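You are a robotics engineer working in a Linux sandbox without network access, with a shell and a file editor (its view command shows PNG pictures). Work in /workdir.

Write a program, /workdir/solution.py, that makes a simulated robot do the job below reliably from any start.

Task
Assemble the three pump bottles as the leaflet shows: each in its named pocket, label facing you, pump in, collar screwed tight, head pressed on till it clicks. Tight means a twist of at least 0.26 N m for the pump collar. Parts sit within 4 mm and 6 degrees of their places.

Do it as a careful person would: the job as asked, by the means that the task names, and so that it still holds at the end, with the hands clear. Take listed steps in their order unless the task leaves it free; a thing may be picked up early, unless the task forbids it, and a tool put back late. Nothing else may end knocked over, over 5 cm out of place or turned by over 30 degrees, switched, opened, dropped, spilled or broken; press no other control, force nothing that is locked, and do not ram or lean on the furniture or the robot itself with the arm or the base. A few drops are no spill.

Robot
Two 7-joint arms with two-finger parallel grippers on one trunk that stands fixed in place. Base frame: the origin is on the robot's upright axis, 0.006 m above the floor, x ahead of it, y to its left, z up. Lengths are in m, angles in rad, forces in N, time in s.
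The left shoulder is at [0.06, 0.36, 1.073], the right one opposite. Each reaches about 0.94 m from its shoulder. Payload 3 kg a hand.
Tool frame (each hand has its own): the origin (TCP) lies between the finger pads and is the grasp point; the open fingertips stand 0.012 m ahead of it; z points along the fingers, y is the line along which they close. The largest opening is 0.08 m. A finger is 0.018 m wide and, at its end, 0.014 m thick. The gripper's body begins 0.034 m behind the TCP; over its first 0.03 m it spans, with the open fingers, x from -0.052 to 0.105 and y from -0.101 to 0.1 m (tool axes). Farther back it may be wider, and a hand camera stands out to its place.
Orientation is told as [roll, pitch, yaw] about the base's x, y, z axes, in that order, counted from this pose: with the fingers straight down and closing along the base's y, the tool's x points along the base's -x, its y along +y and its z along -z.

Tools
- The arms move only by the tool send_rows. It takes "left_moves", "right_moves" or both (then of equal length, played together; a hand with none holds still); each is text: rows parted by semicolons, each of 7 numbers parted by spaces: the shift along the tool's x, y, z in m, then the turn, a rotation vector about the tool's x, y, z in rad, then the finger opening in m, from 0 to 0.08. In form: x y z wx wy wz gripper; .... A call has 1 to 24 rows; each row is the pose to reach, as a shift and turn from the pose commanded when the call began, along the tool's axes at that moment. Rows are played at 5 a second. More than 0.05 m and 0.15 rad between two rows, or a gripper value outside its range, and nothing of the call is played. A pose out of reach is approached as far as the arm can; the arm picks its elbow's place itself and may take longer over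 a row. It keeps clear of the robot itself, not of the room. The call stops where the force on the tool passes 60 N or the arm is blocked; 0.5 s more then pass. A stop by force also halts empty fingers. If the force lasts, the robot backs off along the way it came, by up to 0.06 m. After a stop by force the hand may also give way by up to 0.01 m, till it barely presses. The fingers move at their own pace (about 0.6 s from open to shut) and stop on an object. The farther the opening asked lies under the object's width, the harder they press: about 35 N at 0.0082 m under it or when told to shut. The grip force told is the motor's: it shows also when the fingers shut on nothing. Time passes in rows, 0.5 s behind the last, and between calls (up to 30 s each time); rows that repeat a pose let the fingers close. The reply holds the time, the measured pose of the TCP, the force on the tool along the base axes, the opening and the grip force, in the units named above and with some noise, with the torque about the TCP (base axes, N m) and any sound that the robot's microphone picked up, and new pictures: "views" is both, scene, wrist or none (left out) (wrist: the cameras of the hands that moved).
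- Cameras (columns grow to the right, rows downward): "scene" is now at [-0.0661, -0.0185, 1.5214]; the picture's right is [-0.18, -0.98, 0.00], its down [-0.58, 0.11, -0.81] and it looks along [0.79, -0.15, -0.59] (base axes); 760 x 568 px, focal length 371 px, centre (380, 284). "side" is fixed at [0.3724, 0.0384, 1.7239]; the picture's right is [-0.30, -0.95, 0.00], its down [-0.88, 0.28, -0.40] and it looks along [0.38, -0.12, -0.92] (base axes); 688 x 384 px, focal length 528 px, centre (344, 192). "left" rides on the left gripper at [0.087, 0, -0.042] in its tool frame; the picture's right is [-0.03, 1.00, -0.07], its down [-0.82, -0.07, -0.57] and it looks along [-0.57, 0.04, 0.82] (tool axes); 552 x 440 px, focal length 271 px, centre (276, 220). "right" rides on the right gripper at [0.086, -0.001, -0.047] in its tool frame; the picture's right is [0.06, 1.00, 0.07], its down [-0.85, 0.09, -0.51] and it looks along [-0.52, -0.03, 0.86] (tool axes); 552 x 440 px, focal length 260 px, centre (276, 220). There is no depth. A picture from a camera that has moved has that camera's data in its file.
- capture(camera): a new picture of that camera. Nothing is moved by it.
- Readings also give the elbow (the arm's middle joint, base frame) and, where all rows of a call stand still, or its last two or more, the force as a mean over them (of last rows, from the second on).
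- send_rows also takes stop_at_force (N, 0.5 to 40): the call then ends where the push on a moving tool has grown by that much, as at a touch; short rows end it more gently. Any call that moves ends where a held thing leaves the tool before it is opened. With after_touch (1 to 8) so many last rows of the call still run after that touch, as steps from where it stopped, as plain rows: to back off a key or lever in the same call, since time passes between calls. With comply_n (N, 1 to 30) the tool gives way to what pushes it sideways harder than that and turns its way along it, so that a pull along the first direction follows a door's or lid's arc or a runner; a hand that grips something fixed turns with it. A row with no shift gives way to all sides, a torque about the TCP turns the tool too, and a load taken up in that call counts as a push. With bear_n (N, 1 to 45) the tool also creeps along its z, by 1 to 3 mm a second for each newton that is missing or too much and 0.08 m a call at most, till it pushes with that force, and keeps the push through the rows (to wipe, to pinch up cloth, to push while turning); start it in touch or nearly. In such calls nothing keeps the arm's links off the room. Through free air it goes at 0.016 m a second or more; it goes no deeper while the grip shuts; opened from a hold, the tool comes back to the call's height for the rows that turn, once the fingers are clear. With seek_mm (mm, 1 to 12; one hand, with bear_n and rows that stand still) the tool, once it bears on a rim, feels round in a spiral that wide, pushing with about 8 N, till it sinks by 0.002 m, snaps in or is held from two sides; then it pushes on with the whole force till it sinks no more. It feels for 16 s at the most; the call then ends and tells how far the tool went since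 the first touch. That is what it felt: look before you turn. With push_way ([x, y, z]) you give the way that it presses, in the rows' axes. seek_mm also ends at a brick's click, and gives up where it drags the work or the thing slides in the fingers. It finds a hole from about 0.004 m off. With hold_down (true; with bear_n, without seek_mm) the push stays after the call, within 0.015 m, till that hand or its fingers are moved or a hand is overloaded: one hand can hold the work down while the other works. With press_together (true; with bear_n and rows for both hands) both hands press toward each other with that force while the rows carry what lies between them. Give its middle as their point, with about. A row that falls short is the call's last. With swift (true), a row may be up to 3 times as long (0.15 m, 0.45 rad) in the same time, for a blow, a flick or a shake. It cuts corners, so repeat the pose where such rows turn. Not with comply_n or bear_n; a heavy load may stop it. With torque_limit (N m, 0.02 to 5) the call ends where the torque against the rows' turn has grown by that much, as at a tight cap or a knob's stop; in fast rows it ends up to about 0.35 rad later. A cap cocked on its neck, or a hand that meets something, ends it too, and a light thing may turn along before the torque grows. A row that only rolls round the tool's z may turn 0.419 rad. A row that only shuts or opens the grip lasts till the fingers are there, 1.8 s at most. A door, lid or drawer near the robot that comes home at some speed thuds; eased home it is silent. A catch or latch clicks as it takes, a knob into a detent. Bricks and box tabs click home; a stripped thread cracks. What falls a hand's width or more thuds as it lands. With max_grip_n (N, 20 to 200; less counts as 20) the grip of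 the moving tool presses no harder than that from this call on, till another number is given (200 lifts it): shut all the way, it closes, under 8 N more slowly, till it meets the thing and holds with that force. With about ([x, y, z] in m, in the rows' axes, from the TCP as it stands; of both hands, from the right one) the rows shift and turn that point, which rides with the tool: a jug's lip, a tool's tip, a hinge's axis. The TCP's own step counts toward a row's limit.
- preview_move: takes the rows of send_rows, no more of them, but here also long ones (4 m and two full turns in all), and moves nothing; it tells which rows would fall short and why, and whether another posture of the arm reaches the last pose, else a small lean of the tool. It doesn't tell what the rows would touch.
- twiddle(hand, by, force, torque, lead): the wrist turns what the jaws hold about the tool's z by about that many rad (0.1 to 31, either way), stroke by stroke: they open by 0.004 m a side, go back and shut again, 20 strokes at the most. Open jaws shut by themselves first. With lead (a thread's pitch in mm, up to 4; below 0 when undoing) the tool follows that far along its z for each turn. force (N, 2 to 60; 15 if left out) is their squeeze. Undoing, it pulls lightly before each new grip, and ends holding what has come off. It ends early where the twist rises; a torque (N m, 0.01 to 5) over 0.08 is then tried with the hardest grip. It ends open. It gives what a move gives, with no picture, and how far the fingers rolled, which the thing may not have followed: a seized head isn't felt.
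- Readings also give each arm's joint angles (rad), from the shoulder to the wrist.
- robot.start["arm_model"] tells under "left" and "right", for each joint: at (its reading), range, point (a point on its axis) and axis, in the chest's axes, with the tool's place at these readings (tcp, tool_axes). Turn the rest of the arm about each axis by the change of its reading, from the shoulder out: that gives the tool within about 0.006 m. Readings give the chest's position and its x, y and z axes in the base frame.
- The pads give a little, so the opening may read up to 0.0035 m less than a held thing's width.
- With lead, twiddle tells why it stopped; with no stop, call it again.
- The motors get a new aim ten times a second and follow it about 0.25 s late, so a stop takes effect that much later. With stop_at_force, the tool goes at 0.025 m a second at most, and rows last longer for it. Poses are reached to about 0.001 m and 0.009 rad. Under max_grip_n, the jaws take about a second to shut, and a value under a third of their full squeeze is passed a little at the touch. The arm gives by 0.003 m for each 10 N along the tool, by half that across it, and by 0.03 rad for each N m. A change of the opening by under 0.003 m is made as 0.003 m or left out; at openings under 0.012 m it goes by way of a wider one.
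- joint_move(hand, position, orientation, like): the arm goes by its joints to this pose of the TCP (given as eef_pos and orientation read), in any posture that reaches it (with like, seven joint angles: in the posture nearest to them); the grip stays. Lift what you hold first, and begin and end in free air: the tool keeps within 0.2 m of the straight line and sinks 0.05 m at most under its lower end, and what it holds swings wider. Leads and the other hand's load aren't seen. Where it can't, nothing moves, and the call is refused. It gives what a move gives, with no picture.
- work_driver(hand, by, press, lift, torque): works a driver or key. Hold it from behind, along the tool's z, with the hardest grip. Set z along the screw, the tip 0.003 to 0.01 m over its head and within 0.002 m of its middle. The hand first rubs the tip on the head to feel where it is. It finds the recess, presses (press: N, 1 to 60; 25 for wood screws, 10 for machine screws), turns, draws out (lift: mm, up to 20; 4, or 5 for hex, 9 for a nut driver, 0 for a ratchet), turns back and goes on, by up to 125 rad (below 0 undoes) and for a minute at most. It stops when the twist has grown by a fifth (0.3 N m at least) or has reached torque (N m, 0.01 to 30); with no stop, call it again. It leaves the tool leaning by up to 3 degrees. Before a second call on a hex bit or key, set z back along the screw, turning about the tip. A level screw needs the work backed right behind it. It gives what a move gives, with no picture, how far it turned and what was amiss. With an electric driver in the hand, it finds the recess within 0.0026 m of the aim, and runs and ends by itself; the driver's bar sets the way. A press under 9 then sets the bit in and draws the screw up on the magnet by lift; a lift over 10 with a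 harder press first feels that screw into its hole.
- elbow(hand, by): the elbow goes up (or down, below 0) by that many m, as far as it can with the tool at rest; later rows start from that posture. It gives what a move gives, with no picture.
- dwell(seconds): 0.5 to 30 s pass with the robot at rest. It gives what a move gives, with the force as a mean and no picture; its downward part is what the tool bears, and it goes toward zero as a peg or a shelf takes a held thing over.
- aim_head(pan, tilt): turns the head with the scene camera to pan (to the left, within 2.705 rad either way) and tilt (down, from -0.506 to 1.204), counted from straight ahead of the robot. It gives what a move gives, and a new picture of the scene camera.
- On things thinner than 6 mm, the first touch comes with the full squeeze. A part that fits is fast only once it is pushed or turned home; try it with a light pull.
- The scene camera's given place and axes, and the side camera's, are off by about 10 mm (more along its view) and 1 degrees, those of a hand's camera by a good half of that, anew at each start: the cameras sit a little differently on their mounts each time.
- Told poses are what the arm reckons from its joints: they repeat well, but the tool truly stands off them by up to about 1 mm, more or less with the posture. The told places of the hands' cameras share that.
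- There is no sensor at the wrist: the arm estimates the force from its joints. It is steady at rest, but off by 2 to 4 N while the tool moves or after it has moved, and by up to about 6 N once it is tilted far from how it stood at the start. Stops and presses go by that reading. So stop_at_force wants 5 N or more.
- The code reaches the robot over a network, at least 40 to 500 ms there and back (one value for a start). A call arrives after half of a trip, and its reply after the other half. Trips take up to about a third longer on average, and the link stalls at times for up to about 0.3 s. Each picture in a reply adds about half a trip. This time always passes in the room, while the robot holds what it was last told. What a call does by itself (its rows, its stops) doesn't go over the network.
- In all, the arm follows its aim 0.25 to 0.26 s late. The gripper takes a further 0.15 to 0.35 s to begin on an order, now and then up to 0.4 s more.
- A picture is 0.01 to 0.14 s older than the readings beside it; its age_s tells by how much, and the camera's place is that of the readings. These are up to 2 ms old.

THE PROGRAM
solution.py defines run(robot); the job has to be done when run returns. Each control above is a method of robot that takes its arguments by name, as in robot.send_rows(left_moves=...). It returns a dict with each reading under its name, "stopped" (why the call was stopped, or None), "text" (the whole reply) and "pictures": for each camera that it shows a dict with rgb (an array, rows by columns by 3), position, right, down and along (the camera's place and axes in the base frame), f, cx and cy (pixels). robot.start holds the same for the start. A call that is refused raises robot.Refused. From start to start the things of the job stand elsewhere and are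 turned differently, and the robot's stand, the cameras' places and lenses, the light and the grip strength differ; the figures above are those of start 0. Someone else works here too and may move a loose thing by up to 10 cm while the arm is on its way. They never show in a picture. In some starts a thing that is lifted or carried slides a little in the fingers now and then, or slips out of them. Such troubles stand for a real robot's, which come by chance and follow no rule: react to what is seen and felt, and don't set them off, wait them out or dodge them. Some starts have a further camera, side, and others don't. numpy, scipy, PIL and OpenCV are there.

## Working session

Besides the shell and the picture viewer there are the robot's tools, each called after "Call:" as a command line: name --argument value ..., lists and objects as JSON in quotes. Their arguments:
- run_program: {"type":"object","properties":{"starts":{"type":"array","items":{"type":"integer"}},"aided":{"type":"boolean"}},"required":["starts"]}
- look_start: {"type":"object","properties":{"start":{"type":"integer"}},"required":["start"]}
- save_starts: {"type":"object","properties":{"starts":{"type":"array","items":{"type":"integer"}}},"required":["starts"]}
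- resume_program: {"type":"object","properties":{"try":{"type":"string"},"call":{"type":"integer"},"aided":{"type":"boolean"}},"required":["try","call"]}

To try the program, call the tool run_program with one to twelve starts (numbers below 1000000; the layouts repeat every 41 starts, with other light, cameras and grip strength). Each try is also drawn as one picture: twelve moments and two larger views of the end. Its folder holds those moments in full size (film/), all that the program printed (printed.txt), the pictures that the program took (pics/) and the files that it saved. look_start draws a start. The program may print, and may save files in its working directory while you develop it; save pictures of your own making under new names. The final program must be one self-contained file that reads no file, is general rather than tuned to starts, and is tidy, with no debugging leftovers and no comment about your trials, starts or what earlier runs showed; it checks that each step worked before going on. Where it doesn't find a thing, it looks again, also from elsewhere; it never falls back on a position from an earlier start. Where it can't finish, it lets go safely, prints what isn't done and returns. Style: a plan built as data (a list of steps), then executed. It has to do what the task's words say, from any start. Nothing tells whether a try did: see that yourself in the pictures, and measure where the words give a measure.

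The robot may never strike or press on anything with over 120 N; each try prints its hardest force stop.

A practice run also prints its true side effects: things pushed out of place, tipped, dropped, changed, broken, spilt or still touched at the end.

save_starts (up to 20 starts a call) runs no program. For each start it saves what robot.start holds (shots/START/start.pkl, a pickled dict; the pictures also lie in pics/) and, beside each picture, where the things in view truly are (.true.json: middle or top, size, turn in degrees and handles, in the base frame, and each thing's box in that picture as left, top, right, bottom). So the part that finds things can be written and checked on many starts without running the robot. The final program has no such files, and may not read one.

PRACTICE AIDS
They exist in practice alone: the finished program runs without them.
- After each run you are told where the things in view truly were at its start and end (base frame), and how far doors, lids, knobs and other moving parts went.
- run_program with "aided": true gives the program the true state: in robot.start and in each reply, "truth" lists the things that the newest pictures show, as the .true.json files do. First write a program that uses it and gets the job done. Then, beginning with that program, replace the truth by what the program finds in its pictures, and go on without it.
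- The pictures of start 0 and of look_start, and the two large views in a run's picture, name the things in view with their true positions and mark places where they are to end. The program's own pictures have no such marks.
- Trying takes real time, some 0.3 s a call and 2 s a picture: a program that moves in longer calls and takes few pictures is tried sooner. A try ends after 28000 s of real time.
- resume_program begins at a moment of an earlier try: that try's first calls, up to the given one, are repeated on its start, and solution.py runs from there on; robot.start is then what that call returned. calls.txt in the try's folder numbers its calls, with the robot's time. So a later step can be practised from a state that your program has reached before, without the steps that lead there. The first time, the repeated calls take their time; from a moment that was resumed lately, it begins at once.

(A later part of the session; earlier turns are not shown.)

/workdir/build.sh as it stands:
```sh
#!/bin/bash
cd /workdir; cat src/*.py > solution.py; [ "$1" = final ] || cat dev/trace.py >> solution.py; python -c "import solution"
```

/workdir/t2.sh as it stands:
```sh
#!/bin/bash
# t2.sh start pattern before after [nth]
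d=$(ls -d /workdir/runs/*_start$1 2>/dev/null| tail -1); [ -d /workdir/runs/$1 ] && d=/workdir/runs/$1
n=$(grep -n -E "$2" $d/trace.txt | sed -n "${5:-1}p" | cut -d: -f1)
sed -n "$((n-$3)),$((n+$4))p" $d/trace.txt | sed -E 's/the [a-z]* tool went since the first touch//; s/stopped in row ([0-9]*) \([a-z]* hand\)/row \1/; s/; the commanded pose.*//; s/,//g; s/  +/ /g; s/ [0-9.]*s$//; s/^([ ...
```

```bash
cd /workdir && cat dev/tf.py; for s in 299 302 309; do echo "=== $s"; ./t2.sh $s "label does not face" 22 2; done
```

```text
"""tf.py prefix: final twist of each tightening (mean of the last 3 steps minus the mean of the free-running steps), press, holder turn, helper"""
import sys,re,glob,numpy as np
for d in sorted(glob.glob(f'/workdir/runs/{sys.argv[1]}_start*')):
    T=open(d+'/trace.txt').read(); o=d.split('start')[1]
    for step in (9,11,13):
        if f'== STEP {step} ' not in T: continue
        t=T.split(f'== STEP {step} ')[1].split('== STEP')[0]
        R=[(m[1],m[2],float(m[3].split(',')[2]),float(m[4]),int(m[5])) for m in re.finditer(r'\n\d+ \S+ (.) (\S*) \[.*?\] \[.*?\] F \[(.*?)\] M (\S+) w \S+ (\d+)',t)]
        h=[r for r in R if 'tighten' in r[1]][-1][0]; R=[r for r in R if r[0]==h]
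        k=max(i for i,r in enumerate(R) if 'tighten' in r[1] and r[2]>20)
        idle=np.mean([r[3] for r in R if re.search('grip|release|roll_to',r[1])]); after=np.mean([r[3] for r in R[k:] if re.search('release|roll_to',r[1])])
        last=np.mean([r[3] for r in R[k-2:k+1]])
        o+=' | %s%s %.2f %.2f P%.0f g%d turn %.0f'%(h,'+'*('steady' in t),last-idle,last-after,R[k][2],R[k][4],sum(float(x) for x in re.findall(r'spot holder \w+ \S+ moved \[.*?\] (\S+)',t)))
    print(o)
=== 299
 spot holder True .79 moved [. . .] .2 no truth
 axis green bottle .73 [-.1 .1 .3] 1.0 no truth
85 l let_go.move [.5609 .0758 .9492] [-.005 -.002 -1.838] F [1.9 -.4 1.2] M -.05 w .0528 0
86 l travel.move [.4443 .0677 .9915] [.0 -.159 -.002] F [.1 .5 1.1] M -.03 w .0798 0
87 PIC left look_from_front.look.picture
 spot holder True .86 moved [-. .2 . ] .1 no truth
 label green bottle [-.7 . . . ]
88 l park.move [.5602 .4212 1.0985] [-.002 .0 -.005] F [.3 .1 -.5] M -.04 w .0798 0
89 l park.fold [.4199 .4201 1.0999] [.0 .0 .004] F [2.8 .9 1.0] M .08 w .0798 0
90 r travel.move [.5162 -.0164 .966] [.002 -.277 1.176] F [-.5 .0 .2] M .04 w .0798 0
91 PIC right find_front.look.picture
 label green bottle [-.7 . . . ]
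92 r park.move [.5598 -.4205 1.1002] [.0 .002 -.002] F [-.3 1.0 -.9] M -.09 w .0798 0
93 r park.fold [.4208 -.4197 1.0996] [-.004 .002 .0] F [.8 -.2 .1] M .13 w .0798 0
94 l travel.move [.5042 .1876 .9658] [.0 -.199 -1.182] F [-1.5 .7 1.6] M -.03 w .0798 0
95 PIC left find_front.look.picture
 label green bottle [-.7 . . -.7]
96 l park.move [.5611 .4203 1.0995] [.0 .003 .0] F [1.9 .9 .9] M -.07 w .0798 0
97 l park.fold [.4199 .4201 1.0998] [.0 .002 -.004] F [2.3 .2 -.3] M .02 w .0798 0
98 r travel.move [.6294 -.0004 .9691] [-.002 -.277 2.356] F [.3 1.1 .8] M .14 w .0798 0
99 PIC right find_front.look.picture
 label green bottle [-.7 .9 -.5 -.7]
!! Trying to stand the middle bottle in its pocket: the label does not face the front.
100 r feel [.6286 -.0006 1.0391] [-.002 -.277 2.356] F [-.5 -.2 -.5] M -.1 w .0798 0
 plan green bottle left cost .1 lean .0 at [. . .1201] way [. . 1.]
=== 302
71 l travel.move [.6243 -.0497 .987] [-.002 -.004 -2.408] F [-1.3 .6 -.3] M -.04 w .0248 59
72 l travel.move [.6252 -.0494 .9085] [-.002 -.002 -2.419] F [-.9 .3 -.1] M -.02 w .0248 60
73 PIC left put.present.picture
 inhand blue bottle .73 [-. -.5 -. ] [-. -. -.] no truth
 spot holder True .86 moved [.6 .5 . ] -.1 no truth
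74 l settle.move [.626 -.0488 .9082] [-.002 -.004 -2.419] F [.1 .5 -1.0] M .04 w .0248 60
75 l lower.feel [.6262 -.0492 .8708] [-.003 -.002 -2.419] F [-.2 2.0 .7] M -.02 w .0248 59 TOUCH
76 l let_go.release [.6261 -.0491 .8708] [-.002 -.002 -2.419] F [-.4 1.8 .6] M -.02 w .0507 0
77 l let_go.move [.6259 -.0489 .8888] [-.002 -.002 -2.419] F [-1.5 -.5 -1.4] M -.22 w .0507 0
78 PIC left put.let_go.picture
 spot holder True .80 moved [. .3 . ] .2 no truth
 axis blue bottle .75 [ . .1 -.3] -1.0 no truth
79 l let_go.move [.6265 -.0491 .9401] [-.002 -.002 -2.419] F [-1.3 -.7 -2.0] M -.16 w .0507 0
80 l travel.move [.5403 -.0468 .9764] [.0 -.084 -.052] F [.3 -.2 -1.1] M -.06 w .0799 0
81 PIC left look_from_front.look.picture
 spot holder True .86 moved [-1.5 -.9 . ] -.0 no truth
 label blue bottle [-.6 . . . ]
82 l park.move [.5603 .4204 1.1006] [-.003 .0 .0] F [-1.2 .5 .3] M -.21 w .0799 0
83 l park.fold [.4198 .4203 1.0999] [-.003 .0 -.002] F [.5 -.3 .4] M .03 w .0799 0
84 r travel.move [.564 -.148 .9514] [.0 -.143 1.14] F [-.6 -2.8 -.2] M -.08 w .0799 0
85 PIC right find_front.look.picture
 label blue bottle [-.6 1.3 . . ]
!! Trying to stand the right bottle in its pocket: the label does not face the front.
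86 r feel [.5644 -.1481 1.0219] [-.002 -.146 1.136] F [.5 -2.0 .7] M -.14 w .0799 0
 plan blue bottle left cost .1 lean .0 at [. . .1118] way [. . 1.]
=== 309
74 l take.grip [.7794 .3928 .8614] [.005 .005 -1.157] F [.2 -.6 .9] M .1 w .0245 37
75 l take.move [.779 .3929 .9005] [.005 .005 -1.157] F [1.0 -.3 -.6] M -.02 w .0245 37
76 l travel.move [.6312 .0589 .9035] [.005 .007 -.264] F [-.2 -.7 .7] M .09 w .0245 37
77 PIC left put.present.picture
 inhand green bottle .73 [ . .4 -.3] [-. . -.] no truth
 spot holder True .80 moved [.3 .5 . ] -.0 no truth
78 l settle.move [.6319 .0598 .9015] [.005 .009 -.255] F [.0 .0 .4] M .02 w .0245 38
79 l settle.move [.6311 .0594 .9019] [.005 .007 -.255] F [1.2 -1.0 .0] M .2 w .0245 37
80 l lower.feel [.6318 .0592 .8657] [.007 .0 -.266] F [.5 -.7 1.3] M -.03 w .0245 37 TOUCH
81 l let_go.release [.6317 .0592 .8656] [.007 .0 -.264] F [.3 -.7 .6] M -.01 w .0504 0
82 l let_go.move [.6318 .0597 .8832] [.007 .0 -.264] F [.5 -.2 -.3] M .13 w .0504 0
83 PIC left put.let_go.picture
 spot holder True .80 moved [.1 . . ] -.0 no truth
 axis green bottle .77 [. .1 .4] -2.0 no truth
84 l let_go.move [.6318 .0597 .9352] [.009 .0 -.266] F [.9 -.1 -1.3] M .02 w .0504 0
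85 l travel.move [.5437 .0564 .9726] [-.004 -.133 .011] F [-.3 -.9 .0] M .06 w .0801 0
86 PIC left look_from_front.look.picture
 spot holder True .80 moved [-.1 -.1 . ] .0 no truth
 label green bottle [-.6 . . . ]
87 l travel.move [.5917 .1466 .9484] [-.003 -.183 -1.173] F [.4 -.2 -.4] M .12 w .0801 0
88 PIC left find_front.look.picture
 label green bottle [-.6 . . 1.3]
!! Trying to stand the middle bottle in its pocket: the label does not face the front.
89 l feel [.5918 .1466 1.0191] [-.003 -.183 -1.169] F [.1 -.9 -.9] M -.07 w .0801 0
 plan green bottle left cost .1 lean .0 at [. . .1096] way [. . 1.]
```

```bash
cd /workdir && cat src/60_hands.py
```

```text
# ---------------------------------------------------------------- looking, taking and putting

@contextlib.contextmanager
def trying(transfer, part):
    """Note a grip that ends in a trouble, so that another is preferred the next time."""
    try:
        yield
    except Trouble:
        part.failed_grips += (transfer.tool,)
        raise


class Hands:
    """The two arms at the bench. One works at a time, while the other waits aside or steadies the work."""

    def __init__(self, robot):
        self.arms = self.left, self.right = Arm(robot, "left"), Arm(robot, "right")
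        self.bench = Bench()
        self.glances = itertools.cycle((0, 0.4, -0.4))

    def park(self, *arms):
        for arm in arms:
            if not arm.is_at(arm.home):
                arm.move(*route(self.bench, arm, arm.gate))
                arm.fold()

    def travel(self, arm, goal):
        self.park(*(other for other in self.arms if other is not arm and not other.steadying))
        arm.move(*route(self.bench, arm, goal))
        arm.keep_elbow_up()

    def look(self, target, azimuths, distance=0.28, pitch=0.6, arms=None):
        """Pictures of a point from those of these directions that a hand can get to."""
        views = []
        for azimuth in azimuths:
            options = []
            for arm in arms or [arm for arm in self.arms if arm.held] or self.arms:
                if not arm.held:
                    arm.opening = WIDE_OPEN
                nearest = itertools.islice(vantages(self.bench, arm, target, distance, azimuth, pitch), 3)
                options += [(cost + apart(tool, arm.pose) + apart(tool, arm.home), arm, tool) for cost, tool in nearest]
            if options:
                _, arm, tool = min(options, key=lambda option: option[0])
                self.travel(arm, tool)
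                views.append(arm.picture())
        return views

    def find_front(self, thing, views):
        """Turn a bottle's or the holder's frame to its label or its name plates, with more looks if need be."""
        bench, looked_at = self.bench, set()
        while True:
            if thing is bench.holder:
                evidence, bench.order = bench.read_plates(views)
            else:
                evidence = bench.read_label(thing, views) + thing.blank_sides
            azimuths = wrap(yaw_of(thing.pose) + np.pi / 2 + thing.shape.period * np.arange(len(evidence)))
            doubtful = set(np.flatnonzero(evidence > -0.5))
            if evidence.max() > 1 or len(doubtful) == 1 or doubtful <= looked_at:
                break
            side = min(doubtful - looked_at, key=lambda side: abs(azimuths[side]) - evidence[side])
            looked_at.add(side)
            views = views + self.look(thing.at + 0.03 * Z, [0.75 * azimuths[side]], pitch=0.8)
        thing.pose = thing.pose @ pose(turn=evidence.argmax() * thing.shape.period * Z)
        thing.blank_sides = np.roll(np.clip(evidence, -0.4, 0), -evidence.argmax())

    def find(self, thing):
        """Look for a thing that is not where it was, from several sides."""
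        bench = self.bench
        thing.lost, thing.blank_sides = True, 0.0
        middle = upright(*thing.at[:2], bench.table)
        views = self.look(middle[:3, 3], np.add((0.6, -0.6), next(self.glances)), 0.36, 0.45)
        if not bench.spot_anywhere(thing, views, middle, 0.18):
            raise Trouble(f"the {thing.name} is not to be found")
        if thing.kind in ("holder", "bottle") and not bench.load(thing) and not thing.lying:
            self.find_front(thing, views)

    def approach(self, part, seat, arms):
        """Bring an open hand over a part, and see that the part is still there and the way to it clear."""
        bench = self.bench
        for least in (CLEARLY_SEEN if part.shape is HOLDER else SEEN, SEEN, SEEN, SEEN):
            if part.lost:
                self.find(part.rests_on if part.shape is PUMP and part.rests_on is bench.tray else part)
            transfer = plan_transfer(bench, arms, part, seat)
            if transfer is None:
                raise OutOfReach(f"no hand can bring the {part.name} to its place")
            arm, planned = transfer.arm, part.pose
            arm.opening = transfer.opening
            with trying(transfer, part):
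                self.travel(arm, transfer.path[-1])
            view = arm.picture()
            if part.rests_on is bench.tray:
                bench.refresh_tray(view)
            part.lost = not bench.spot(part, [view], least=least)
            gaps = bench.clearance(part.pose @ inverse(planned) @ transfer.path, arm.opening, (part,))
            if not part.lost and apart(part.pose, planned) < 0.005 and gaps.min() >= 0:
                return transfer
        raise Trouble(f"the {part.name} does not stay in its place")

    def take(self, part, seat, arms=None):
        """Pick a part up in a way that suits its seat."""
        transfer = self.approach(part, seat, arms or self.arms)
        arm, grip = transfer.arm, part.pose @ transfer.tool
        with trying(transfer, part):
            arm.move(shifted(grip, HOVER * transfer.way), step=0.025)
            arm.reach(grip, part.name)
            arm.grip(transfer.width, part.name)
        arm.held, arm.held_pose, arm.transfer, part.rests_on = part, inverse(arm.pose) @ part.pose, transfer, None
        arm.move(shifted(grip, (handling_of(part).lift or HOVER) * transfer.way), step=0.012)
        return arm

    def deliver(self):
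        """Put what is held where it was meant to go."""
        for arm in self.arms:
            if arm.held:
                self.put(arm, arm.transfer.seat)

    def present(self, arm, seat):
        """Bring the held part over its seat, and line the two up by the camera."""
        bench, entry = self.bench, handling_of(arm.held).entry * Z
        for _ in range(4):
            self.travel(arm, shifted(seat.pose, entry) @ inverse(arm.held_pose))
            if not seat.support:
                return
            view = arm.picture()
            bench.spot_in_hand(arm, view)
            if not all(bench.spot(each, [view]) for each in dict.fromkeys((bench.holder, seat.support))):
                self.find(bench.holder)
            goal = shifted(seat.pose, entry) @ inverse(arm.held_pose)
            if arm.is_at(goal, 0.005):
                arm.settle(goal)
                return
        raise Trouble(f"the {arm.held.name} does not line up with its place")

    def put(self, arm, seat):
        """Lower the held part onto its seat by touch, and let go."""
        part, highest = arm.held, seat.pose[2, 3] + handling_of(arm.held).proud
        self.present(arm, seat)
        goal = seat.pose @ inverse(arm.held_pose)
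        if part.shape is HEAD and seat.support:
            self.push_onto_stem(arm, goal, seat.support)
        else:
            self.lower(arm, shifted(goal, -0.004 * Z), highest)
        self.let_go(arm, part, seat)

    @staticmethod
    def lower(arm, goal, highest):
        """Lower the held part till it is home; if it lands too high, feel round, then try a little to each side."""
        part, transfer = arm.held, arm.transfer
        if arm.feel(goal, force=7) and part.at[2] > highest:
            arm.seek()
        if part.at[2] > highest and part.kind == "bottle" and transfer.seat.support:
            transfer.seat = transfer.origin
            raise Trouble(f"the {part.name} does not go into its pocket and is taken anew")
        for way in yaw_of(goal) + np.pi * np.array([0, 1, 0.5, -0.5]):
            if part.at[2] > highest:
                beside = shifted(goal, 0.003 * level(way))
                arm.hop(beside, arm.pose[2, 3] + 0.005)
                arm.feel(beside, force=7)
        if part.at[2] > highest:
            raise Trouble(f"the {part.name} does not go home")

    def push_onto_stem(self, arm, goal, bottle):
        """Touch the stem with the rim of the held head, then around its middle, and shove where it sinks in."""
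        def touch(ahead, aside, height):
            tool = shifted(goal, 0.0013 * (ahead * np.cross(Z, goal[:3, 1]) + aside * goal[:3, 1]))
            arm.hop(tool, height)
            if not arm.feel(shifted(tool, -0.007 * Z), force=6, step=0.002):
                raise Trouble(f"the {arm.held.name} does not meet the stem")
            return arm.pose[2, 3]

        grid = sorted(itertools.product(range(-3, 4), ROW), key=lambda spot: np.hypot(spot[0] - 0.1, 1.6 * spot[1]))
        rim, depths = touch(0, 3.5, goal[2, 3] + 0.015), []
        for spot in (*grid, None):
            aim = spot or grid[np.argmax(np.exp(-cdist(grid, grid) ** 2) @ (depths - np.median(depths)))]
            depths.append(rim - touch(*aim, rim + 0.003))
            if spot and depths[-1] < 0.0009:
                continue
            if arm.shove(0.002) or (arm.pose[2, 3] > rim - 0.003 and arm.shove(0.003)):
                return
            if self.pulls_along(arm, bottle, rim + 0.006 - arm.pose[2, 3]):
                return
            rim, before = touch(0, 3.5, rim + 0.005), rim
            if before - rim > 0.0015:
                break
        arm.transfer.seat = arm.transfer.origin
        raise Trouble(f"the {arm.held.name} does not go onto the stem and is taken anew")

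    def pulls_along(self, arm, bottle, lift):
        """Try a held head with a light pull: if the bottle's collar comes along, set it down again."""
        low, collar = arm.pose, next(part for part in self.bench.load(bottle) if part.shape is COLLAR)
        arm.move(shifted(low, lift * Z), step=0.004)
        seen = self.bench.spot_on_axis(collar, shifted(collar.pose, 0.004 * Z), [arm.picture()])
        fast = seen.at[2] > collar.at[2] + 0.0035
        if fast:
            arm.feel(low)
        return fast

    def let_go(self, arm, part, seat):
        """Open the hand, and see from a little higher that the part stays on its seat and not on a pad."""
        grip, part.rests_on, part.lost = arm.pose, seat.support, True
        arm.release()
        for wipe in (0, 0.008, -0.008):
            if wipe:
                arm.feel(grip)
                arm.feel(grip @ pose(wipe * X))
            arm.move(shifted(grip, 0.018 * Z), step=0.01)
            if self.sits(part, seat, [arm.picture()]):
                arm.move(within_reach(arm, shifted(grip, HOVER * Z)), step=0.02)
                return
        raise Trouble(f"the {part.name} does not sit in its place")

    def sits(self, part, seat, views):
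        """Whether the pictures show a part on its seat."""
        bench, part.pose = self.bench, seat.pose
        if seat.support:
            bench.holder.lost = not bench.spot(bench.holder, views)
            seen = bench.spot_on_axis(part, seat.pose, views)
            part.lost = seen.agreement < SEEN or norm(seen.at - part.at) > handling_of(part).proud
            part.pose = part.pose if part.lost else upright(*part.at, yaw_of(seen.pose))
        else:
            part.lost = not bench.spot(part, views)
        return not part.lost

    def back_off(self):
        """After a trouble, lift the working hand clear."""
        for arm in self.arms:
            with contextlib.suppress(Trouble):
                if not arm.is_at(arm.home):
                    if not arm.held and arm.opening == 0:
                        arm.release()
                    if arm.pose[2, 3] < self.bench.table + 0.28:
                        arm.feel(shifted(arm.pose, HOVER * way_out(self.bench, arm)), force=30)

    def catch_up(self):
        """Find the holder if it may have moved, and put down what is still held."""
        holder = self.bench.holder
        if holder and (holder.lost or self.bench.load(holder) and any(arm.wary for arm in self.arms)):
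            self.find(holder)
        self.deliver()

    def withdraw(self):
        """Set down what is still held where it came from, and take the hands away."""
        for arm in sorted(self.arms, key=lambda arm: not arm.held):
            with contextlib.suppress(Trouble):
                if arm.held:
                    self.put(arm, arm.transfer.origin)
            with contextlib.suppress(Trouble):
                if arm.held:
                    arm.feel(shifted(arm.pose, -0.3 * Z))
                    arm.release()
            self.back_off()
            with contextlib.suppress(Trouble):
                self.park(arm)
```

```bash
cd /workdir && for s in 299:green 302:blue 309:green; do st=${s%:*}; c=${s#*:}; echo "=== $s"; d=$(ls -d runs/060_start$st); grep -E "$c bottle|== STEP [0-5] |!!" $d/trace.txt | head -24 | cut -c1-150; done; sed -n '/def read_label/,/^    def read_plates/p' src/40_bench.py
```

```text
=== 299:green
== STEP 0 look over the table after call 0
   label green bottle [ 0.   0.   0.  -1.4]
   label green bottle [ 0.   0.  -0.6 -1.4]
   label green bottle [ 0.   0.  -0.6 -1.4]
   label green bottle [ 0.   0.  -0.6 -2. ]
== STEP 1 set the holder with its name plates to the front after call 37
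== STEP 2 stand the right bottle in its pocket after call 53
== STEP 3 stand the middle bottle in its pocket after call 71
   plan green bottle left cost 0.1 lean 0.0 at [0.     0.     0.1201] way [0. 0. 1.] 0.0s
   spot green bottle True 0.79 moved [-0.2 -0.   0. ] 0.0 no truth 0.1s
   inhand green bottle 0.70 [ 0.  -0.3 -0.8] [ 0. -0.  0.] no truth 0.3s
   axis green bottle 0.73 [-0.1  0.1  0.3] 1.0 no truth
   label green bottle [-0.7  0.   0.   0. ]
   label green bottle [-0.7  0.   0.   0. ]
   label green bottle [-0.7  0.   0.  -0.7]
   label green bottle [-0.7  0.9 -0.5 -0.7]
!! Trying to stand the middle bottle in its pocket: the label does not face the front.
   plan green bottle left cost 0.1 lean 0.0 at [0.     0.     0.1201] way [0. 0. 1.] 0.1s
   spot green bottle True 0.81 moved [-0.4  0.1  0. ] 0.0 no truth 0.1s
   inhand green bottle 0.72 [ 0.  -0.1 -0.9] [0. 0. 0.] no truth 0.3s
   axis green bottle 0.69 [0.1 0.1 0.5] 0.8 no truth
   label green bottle [1.3 0.  0.  0. ]
== STEP 4 stand the left bottle in its pocket after call 119
== STEP 5 put the left pump in after call 136
=== 302:blue
== STEP 0 look over the table after call 0
   label blue bottle [-1.2  0.   0.  -0.4]
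   label blue bottle [-1.2  0.   0.  -1.1]
   label blue bottle [-1.2  0.   0.  -1.4]
   label blue bottle [-1.7  0.   0.  -1.4]
== STEP 1 set the holder with its name plates to the front after call 46
== STEP 2 stand the right bottle in its pocket after call 62
   plan blue bottle left cost 0.1 lean 0.0 at [0.     0.     0.1118] way [0. 0. 1.] 0.0s
   spot blue bottle True 0.73 moved [-0.2  0.1  0. ] 0.0 no truth 0.1s
   inhand blue bottle 0.73 [-0.  -0.5 -0. ] [-0. -0. -0.] no truth 0.2s
   axis blue bottle 0.75 [ 0.   0.1 -0.3] -1.0 no truth
   label blue bottle [-0.6  0.   0.   0. ]
   label blue bottle [-0.6  1.3  0.   0. ]
!! Trying to stand the right bottle in its pocket: the label does not face the front.
   plan blue bottle left cost 0.1 lean 0.0 at [0.     0.     0.1118] way [0. 0. 1.] 0.1s
   spot blue bottle True 0.79 moved [ 0.6  0.6 -0. ] 0.0 no truth 0.1s
   inhand blue bottle 0.74 [0.  0.4 0.2] [ 0.  0. -0.] no truth 0.2s
   axis blue bottle 0.77 [ 0. -0.  0.] -1.2 no truth
   label blue bottle [1.3 0.  0.  0. ]
== STEP 3 stand the middle bottle in its pocket after call 104
== STEP 4 stand the left bottle in its pocket after call 121
== STEP 5 put the left pump in after call 138
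   spot blue bottle True 0.69 moved [-1.7 -1.3 -0. ] 0.0 no truth 0.0s
   spot blue bottle True 0.78 moved [ 0.2 -0.1 -0. ] 0.0 no truth 0.0s
=== 309:green
== STEP 0 look over the table after call 0
   label green bottle [ 0.   0.   1.  -1.2]
== STEP 1 set the holder with its name plates to the front after call 39
== STEP 2 stand the right bottle in its pocket after call 53
== STEP 3 stand the middle bottle in its pocket after call 69
   plan green bottle left cost 0.1 lean 0.0 at [0.     0.     0.1096] way [0. 0. 1.] 0.0s
   spot green bottle True 0.71 moved [-0.2  0.2  0. ] 0.0 no truth 0.1s
   inhand green bottle 0.73 [ 0.   0.4 -0.3] [-0.  0. -0.] no truth 0.2s
   axis green bottle 0.77 [0.  0.1 0.4] -2.0 no truth
   label green bottle [-0.6  0.   0.   0. ]
   label green bottle [-0.6  0.   0.   1.3]
!! Trying to stand the middle bottle in its pocket: the label does not face the front.
   plan green bottle left cost 0.1 lean 0.0 at [0.     0.     0.1096] way [0. 0. 1.] 0.1s
   spot green bottle True 0.77 moved [1.3 0.3 0. ] 0.0 no truth 0.1s
   inhand green bottle 0.74 [-0.   0.4 -0.4] [ 0. -0. -0.] no truth 0.2s
   axis green bottle 0.70 [-0.   0.   0.5] 0.5 no truth
   label green bottle [1.3 0.  0.  0. ]
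== STEP 4 stand the left bottle in its pocket after call 105
== STEP 5 put the left pump in after call 122
   spot green bottle True 0.69 moved [0.8 0.1 0. ] 0.0 no truth 0.0s
   spot green bottle True 0.70 moved [-0.2  0.4  0. ] 0.0 no truth 0.0s
   spot green bottle True 0.79 moved [-0.1  0.2  0. ] 0.0 no truth 0.0s
   spot green bottle True 0.74 moved [-0.5  0.4  0. ] 0.0 no truth 0.0s
   final green bottle 0.53 [ 0.7 -0.2 -0.3] -0.7 no truth
    def read_label(self, bottle, views):
        """Evidence for the label on each of a bottle's sides: above 0 it is there, at 0 the side is unseen."""
        grid = front_grid(np.linspace(-0.015, 0.015, 7), (0.030, 0.041, 0.083, 0.093), 0.026)
        evidence = np.zeros(4)
        for side in range(4):
            for facing, (_, _, light) in self.face_tints(bottle, side * np.pi / 2, grid, views):
                lighter = min(np.median(light[1] - light[0]), np.median(light[2] - light[3]))
                evidence[side] += facing * np.clip(lighter / 0.08 - 1, -1, 2)
        return evidence

    def read_plates(self, views):
```

```bash
cd /workdir && ./build.sh final && wc -l solution.py && grep -n -E "open\(|pickle|truth|np\.load|imwrite|\.save\(|import " solution.py; grep -n "print(" solution.py; grep -n -i -E "start [0-9]|trial|earlier run|debug|todo" solution.py; python dev/lint.py; sed -n 1,40p solution.py
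```

```text
1965 solution.py
7:import contextlib
8:import copy
9:import functools
10:import itertools
11:from dataclasses import dataclass, field, replace
13:import cv2
14:import numpy as np
15:from scipy import linalg, ndimage
16:from scipy.spatial.distance import cdist
17:from scipy.spatial.transform import Rotation
1951:            print(f"Trying to {step.what}: {trouble}.")
1965:    print(f"Not done: {'; '.join(step.what for step in undone)}." if undone else "The three bottles are assembled.")
lines 1965 long []
unused ['run']
[1363]
"""Assemble three pump bottles in a stone holder.

The holder is set down with its name plates toward the robot. Then, as on the leaflet, come the
bottles, the pumps, the collars and the heads. Everything is found with the hand cameras, by
fitting the outlines of the parts to the pictures. Lengths are in m, angles in rad.
"""
import contextlib
import copy
import functools
import itertools
from dataclasses import dataclass, field, replace

import cv2
import numpy as np
from scipy import linalg, ndimage
from scipy.spatial.distance import cdist
from scipy.spatial.transform import Rotation


class Trouble(Exception):
    """A step did not work; it may be tried again."""


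class OutOfReach(Trouble):
    """No hand can take a part from where it is."""


# ---------------------------------------------------------------- poses (4 x 4 matrices)

X, Y, Z = np.eye(3)
ALL_ROUND = np.arange(24) * np.pi / 12


def pose(at=(0, 0, 0), turn=(0, 0, 0)):
    """The pose with this origin and this rotation vector."""
    result = np.eye(4)
    result[:3, :3] = cv2.Rodrigues(np.asarray(turn, float))[0]
    result[:3, 3] = at
    return result
```

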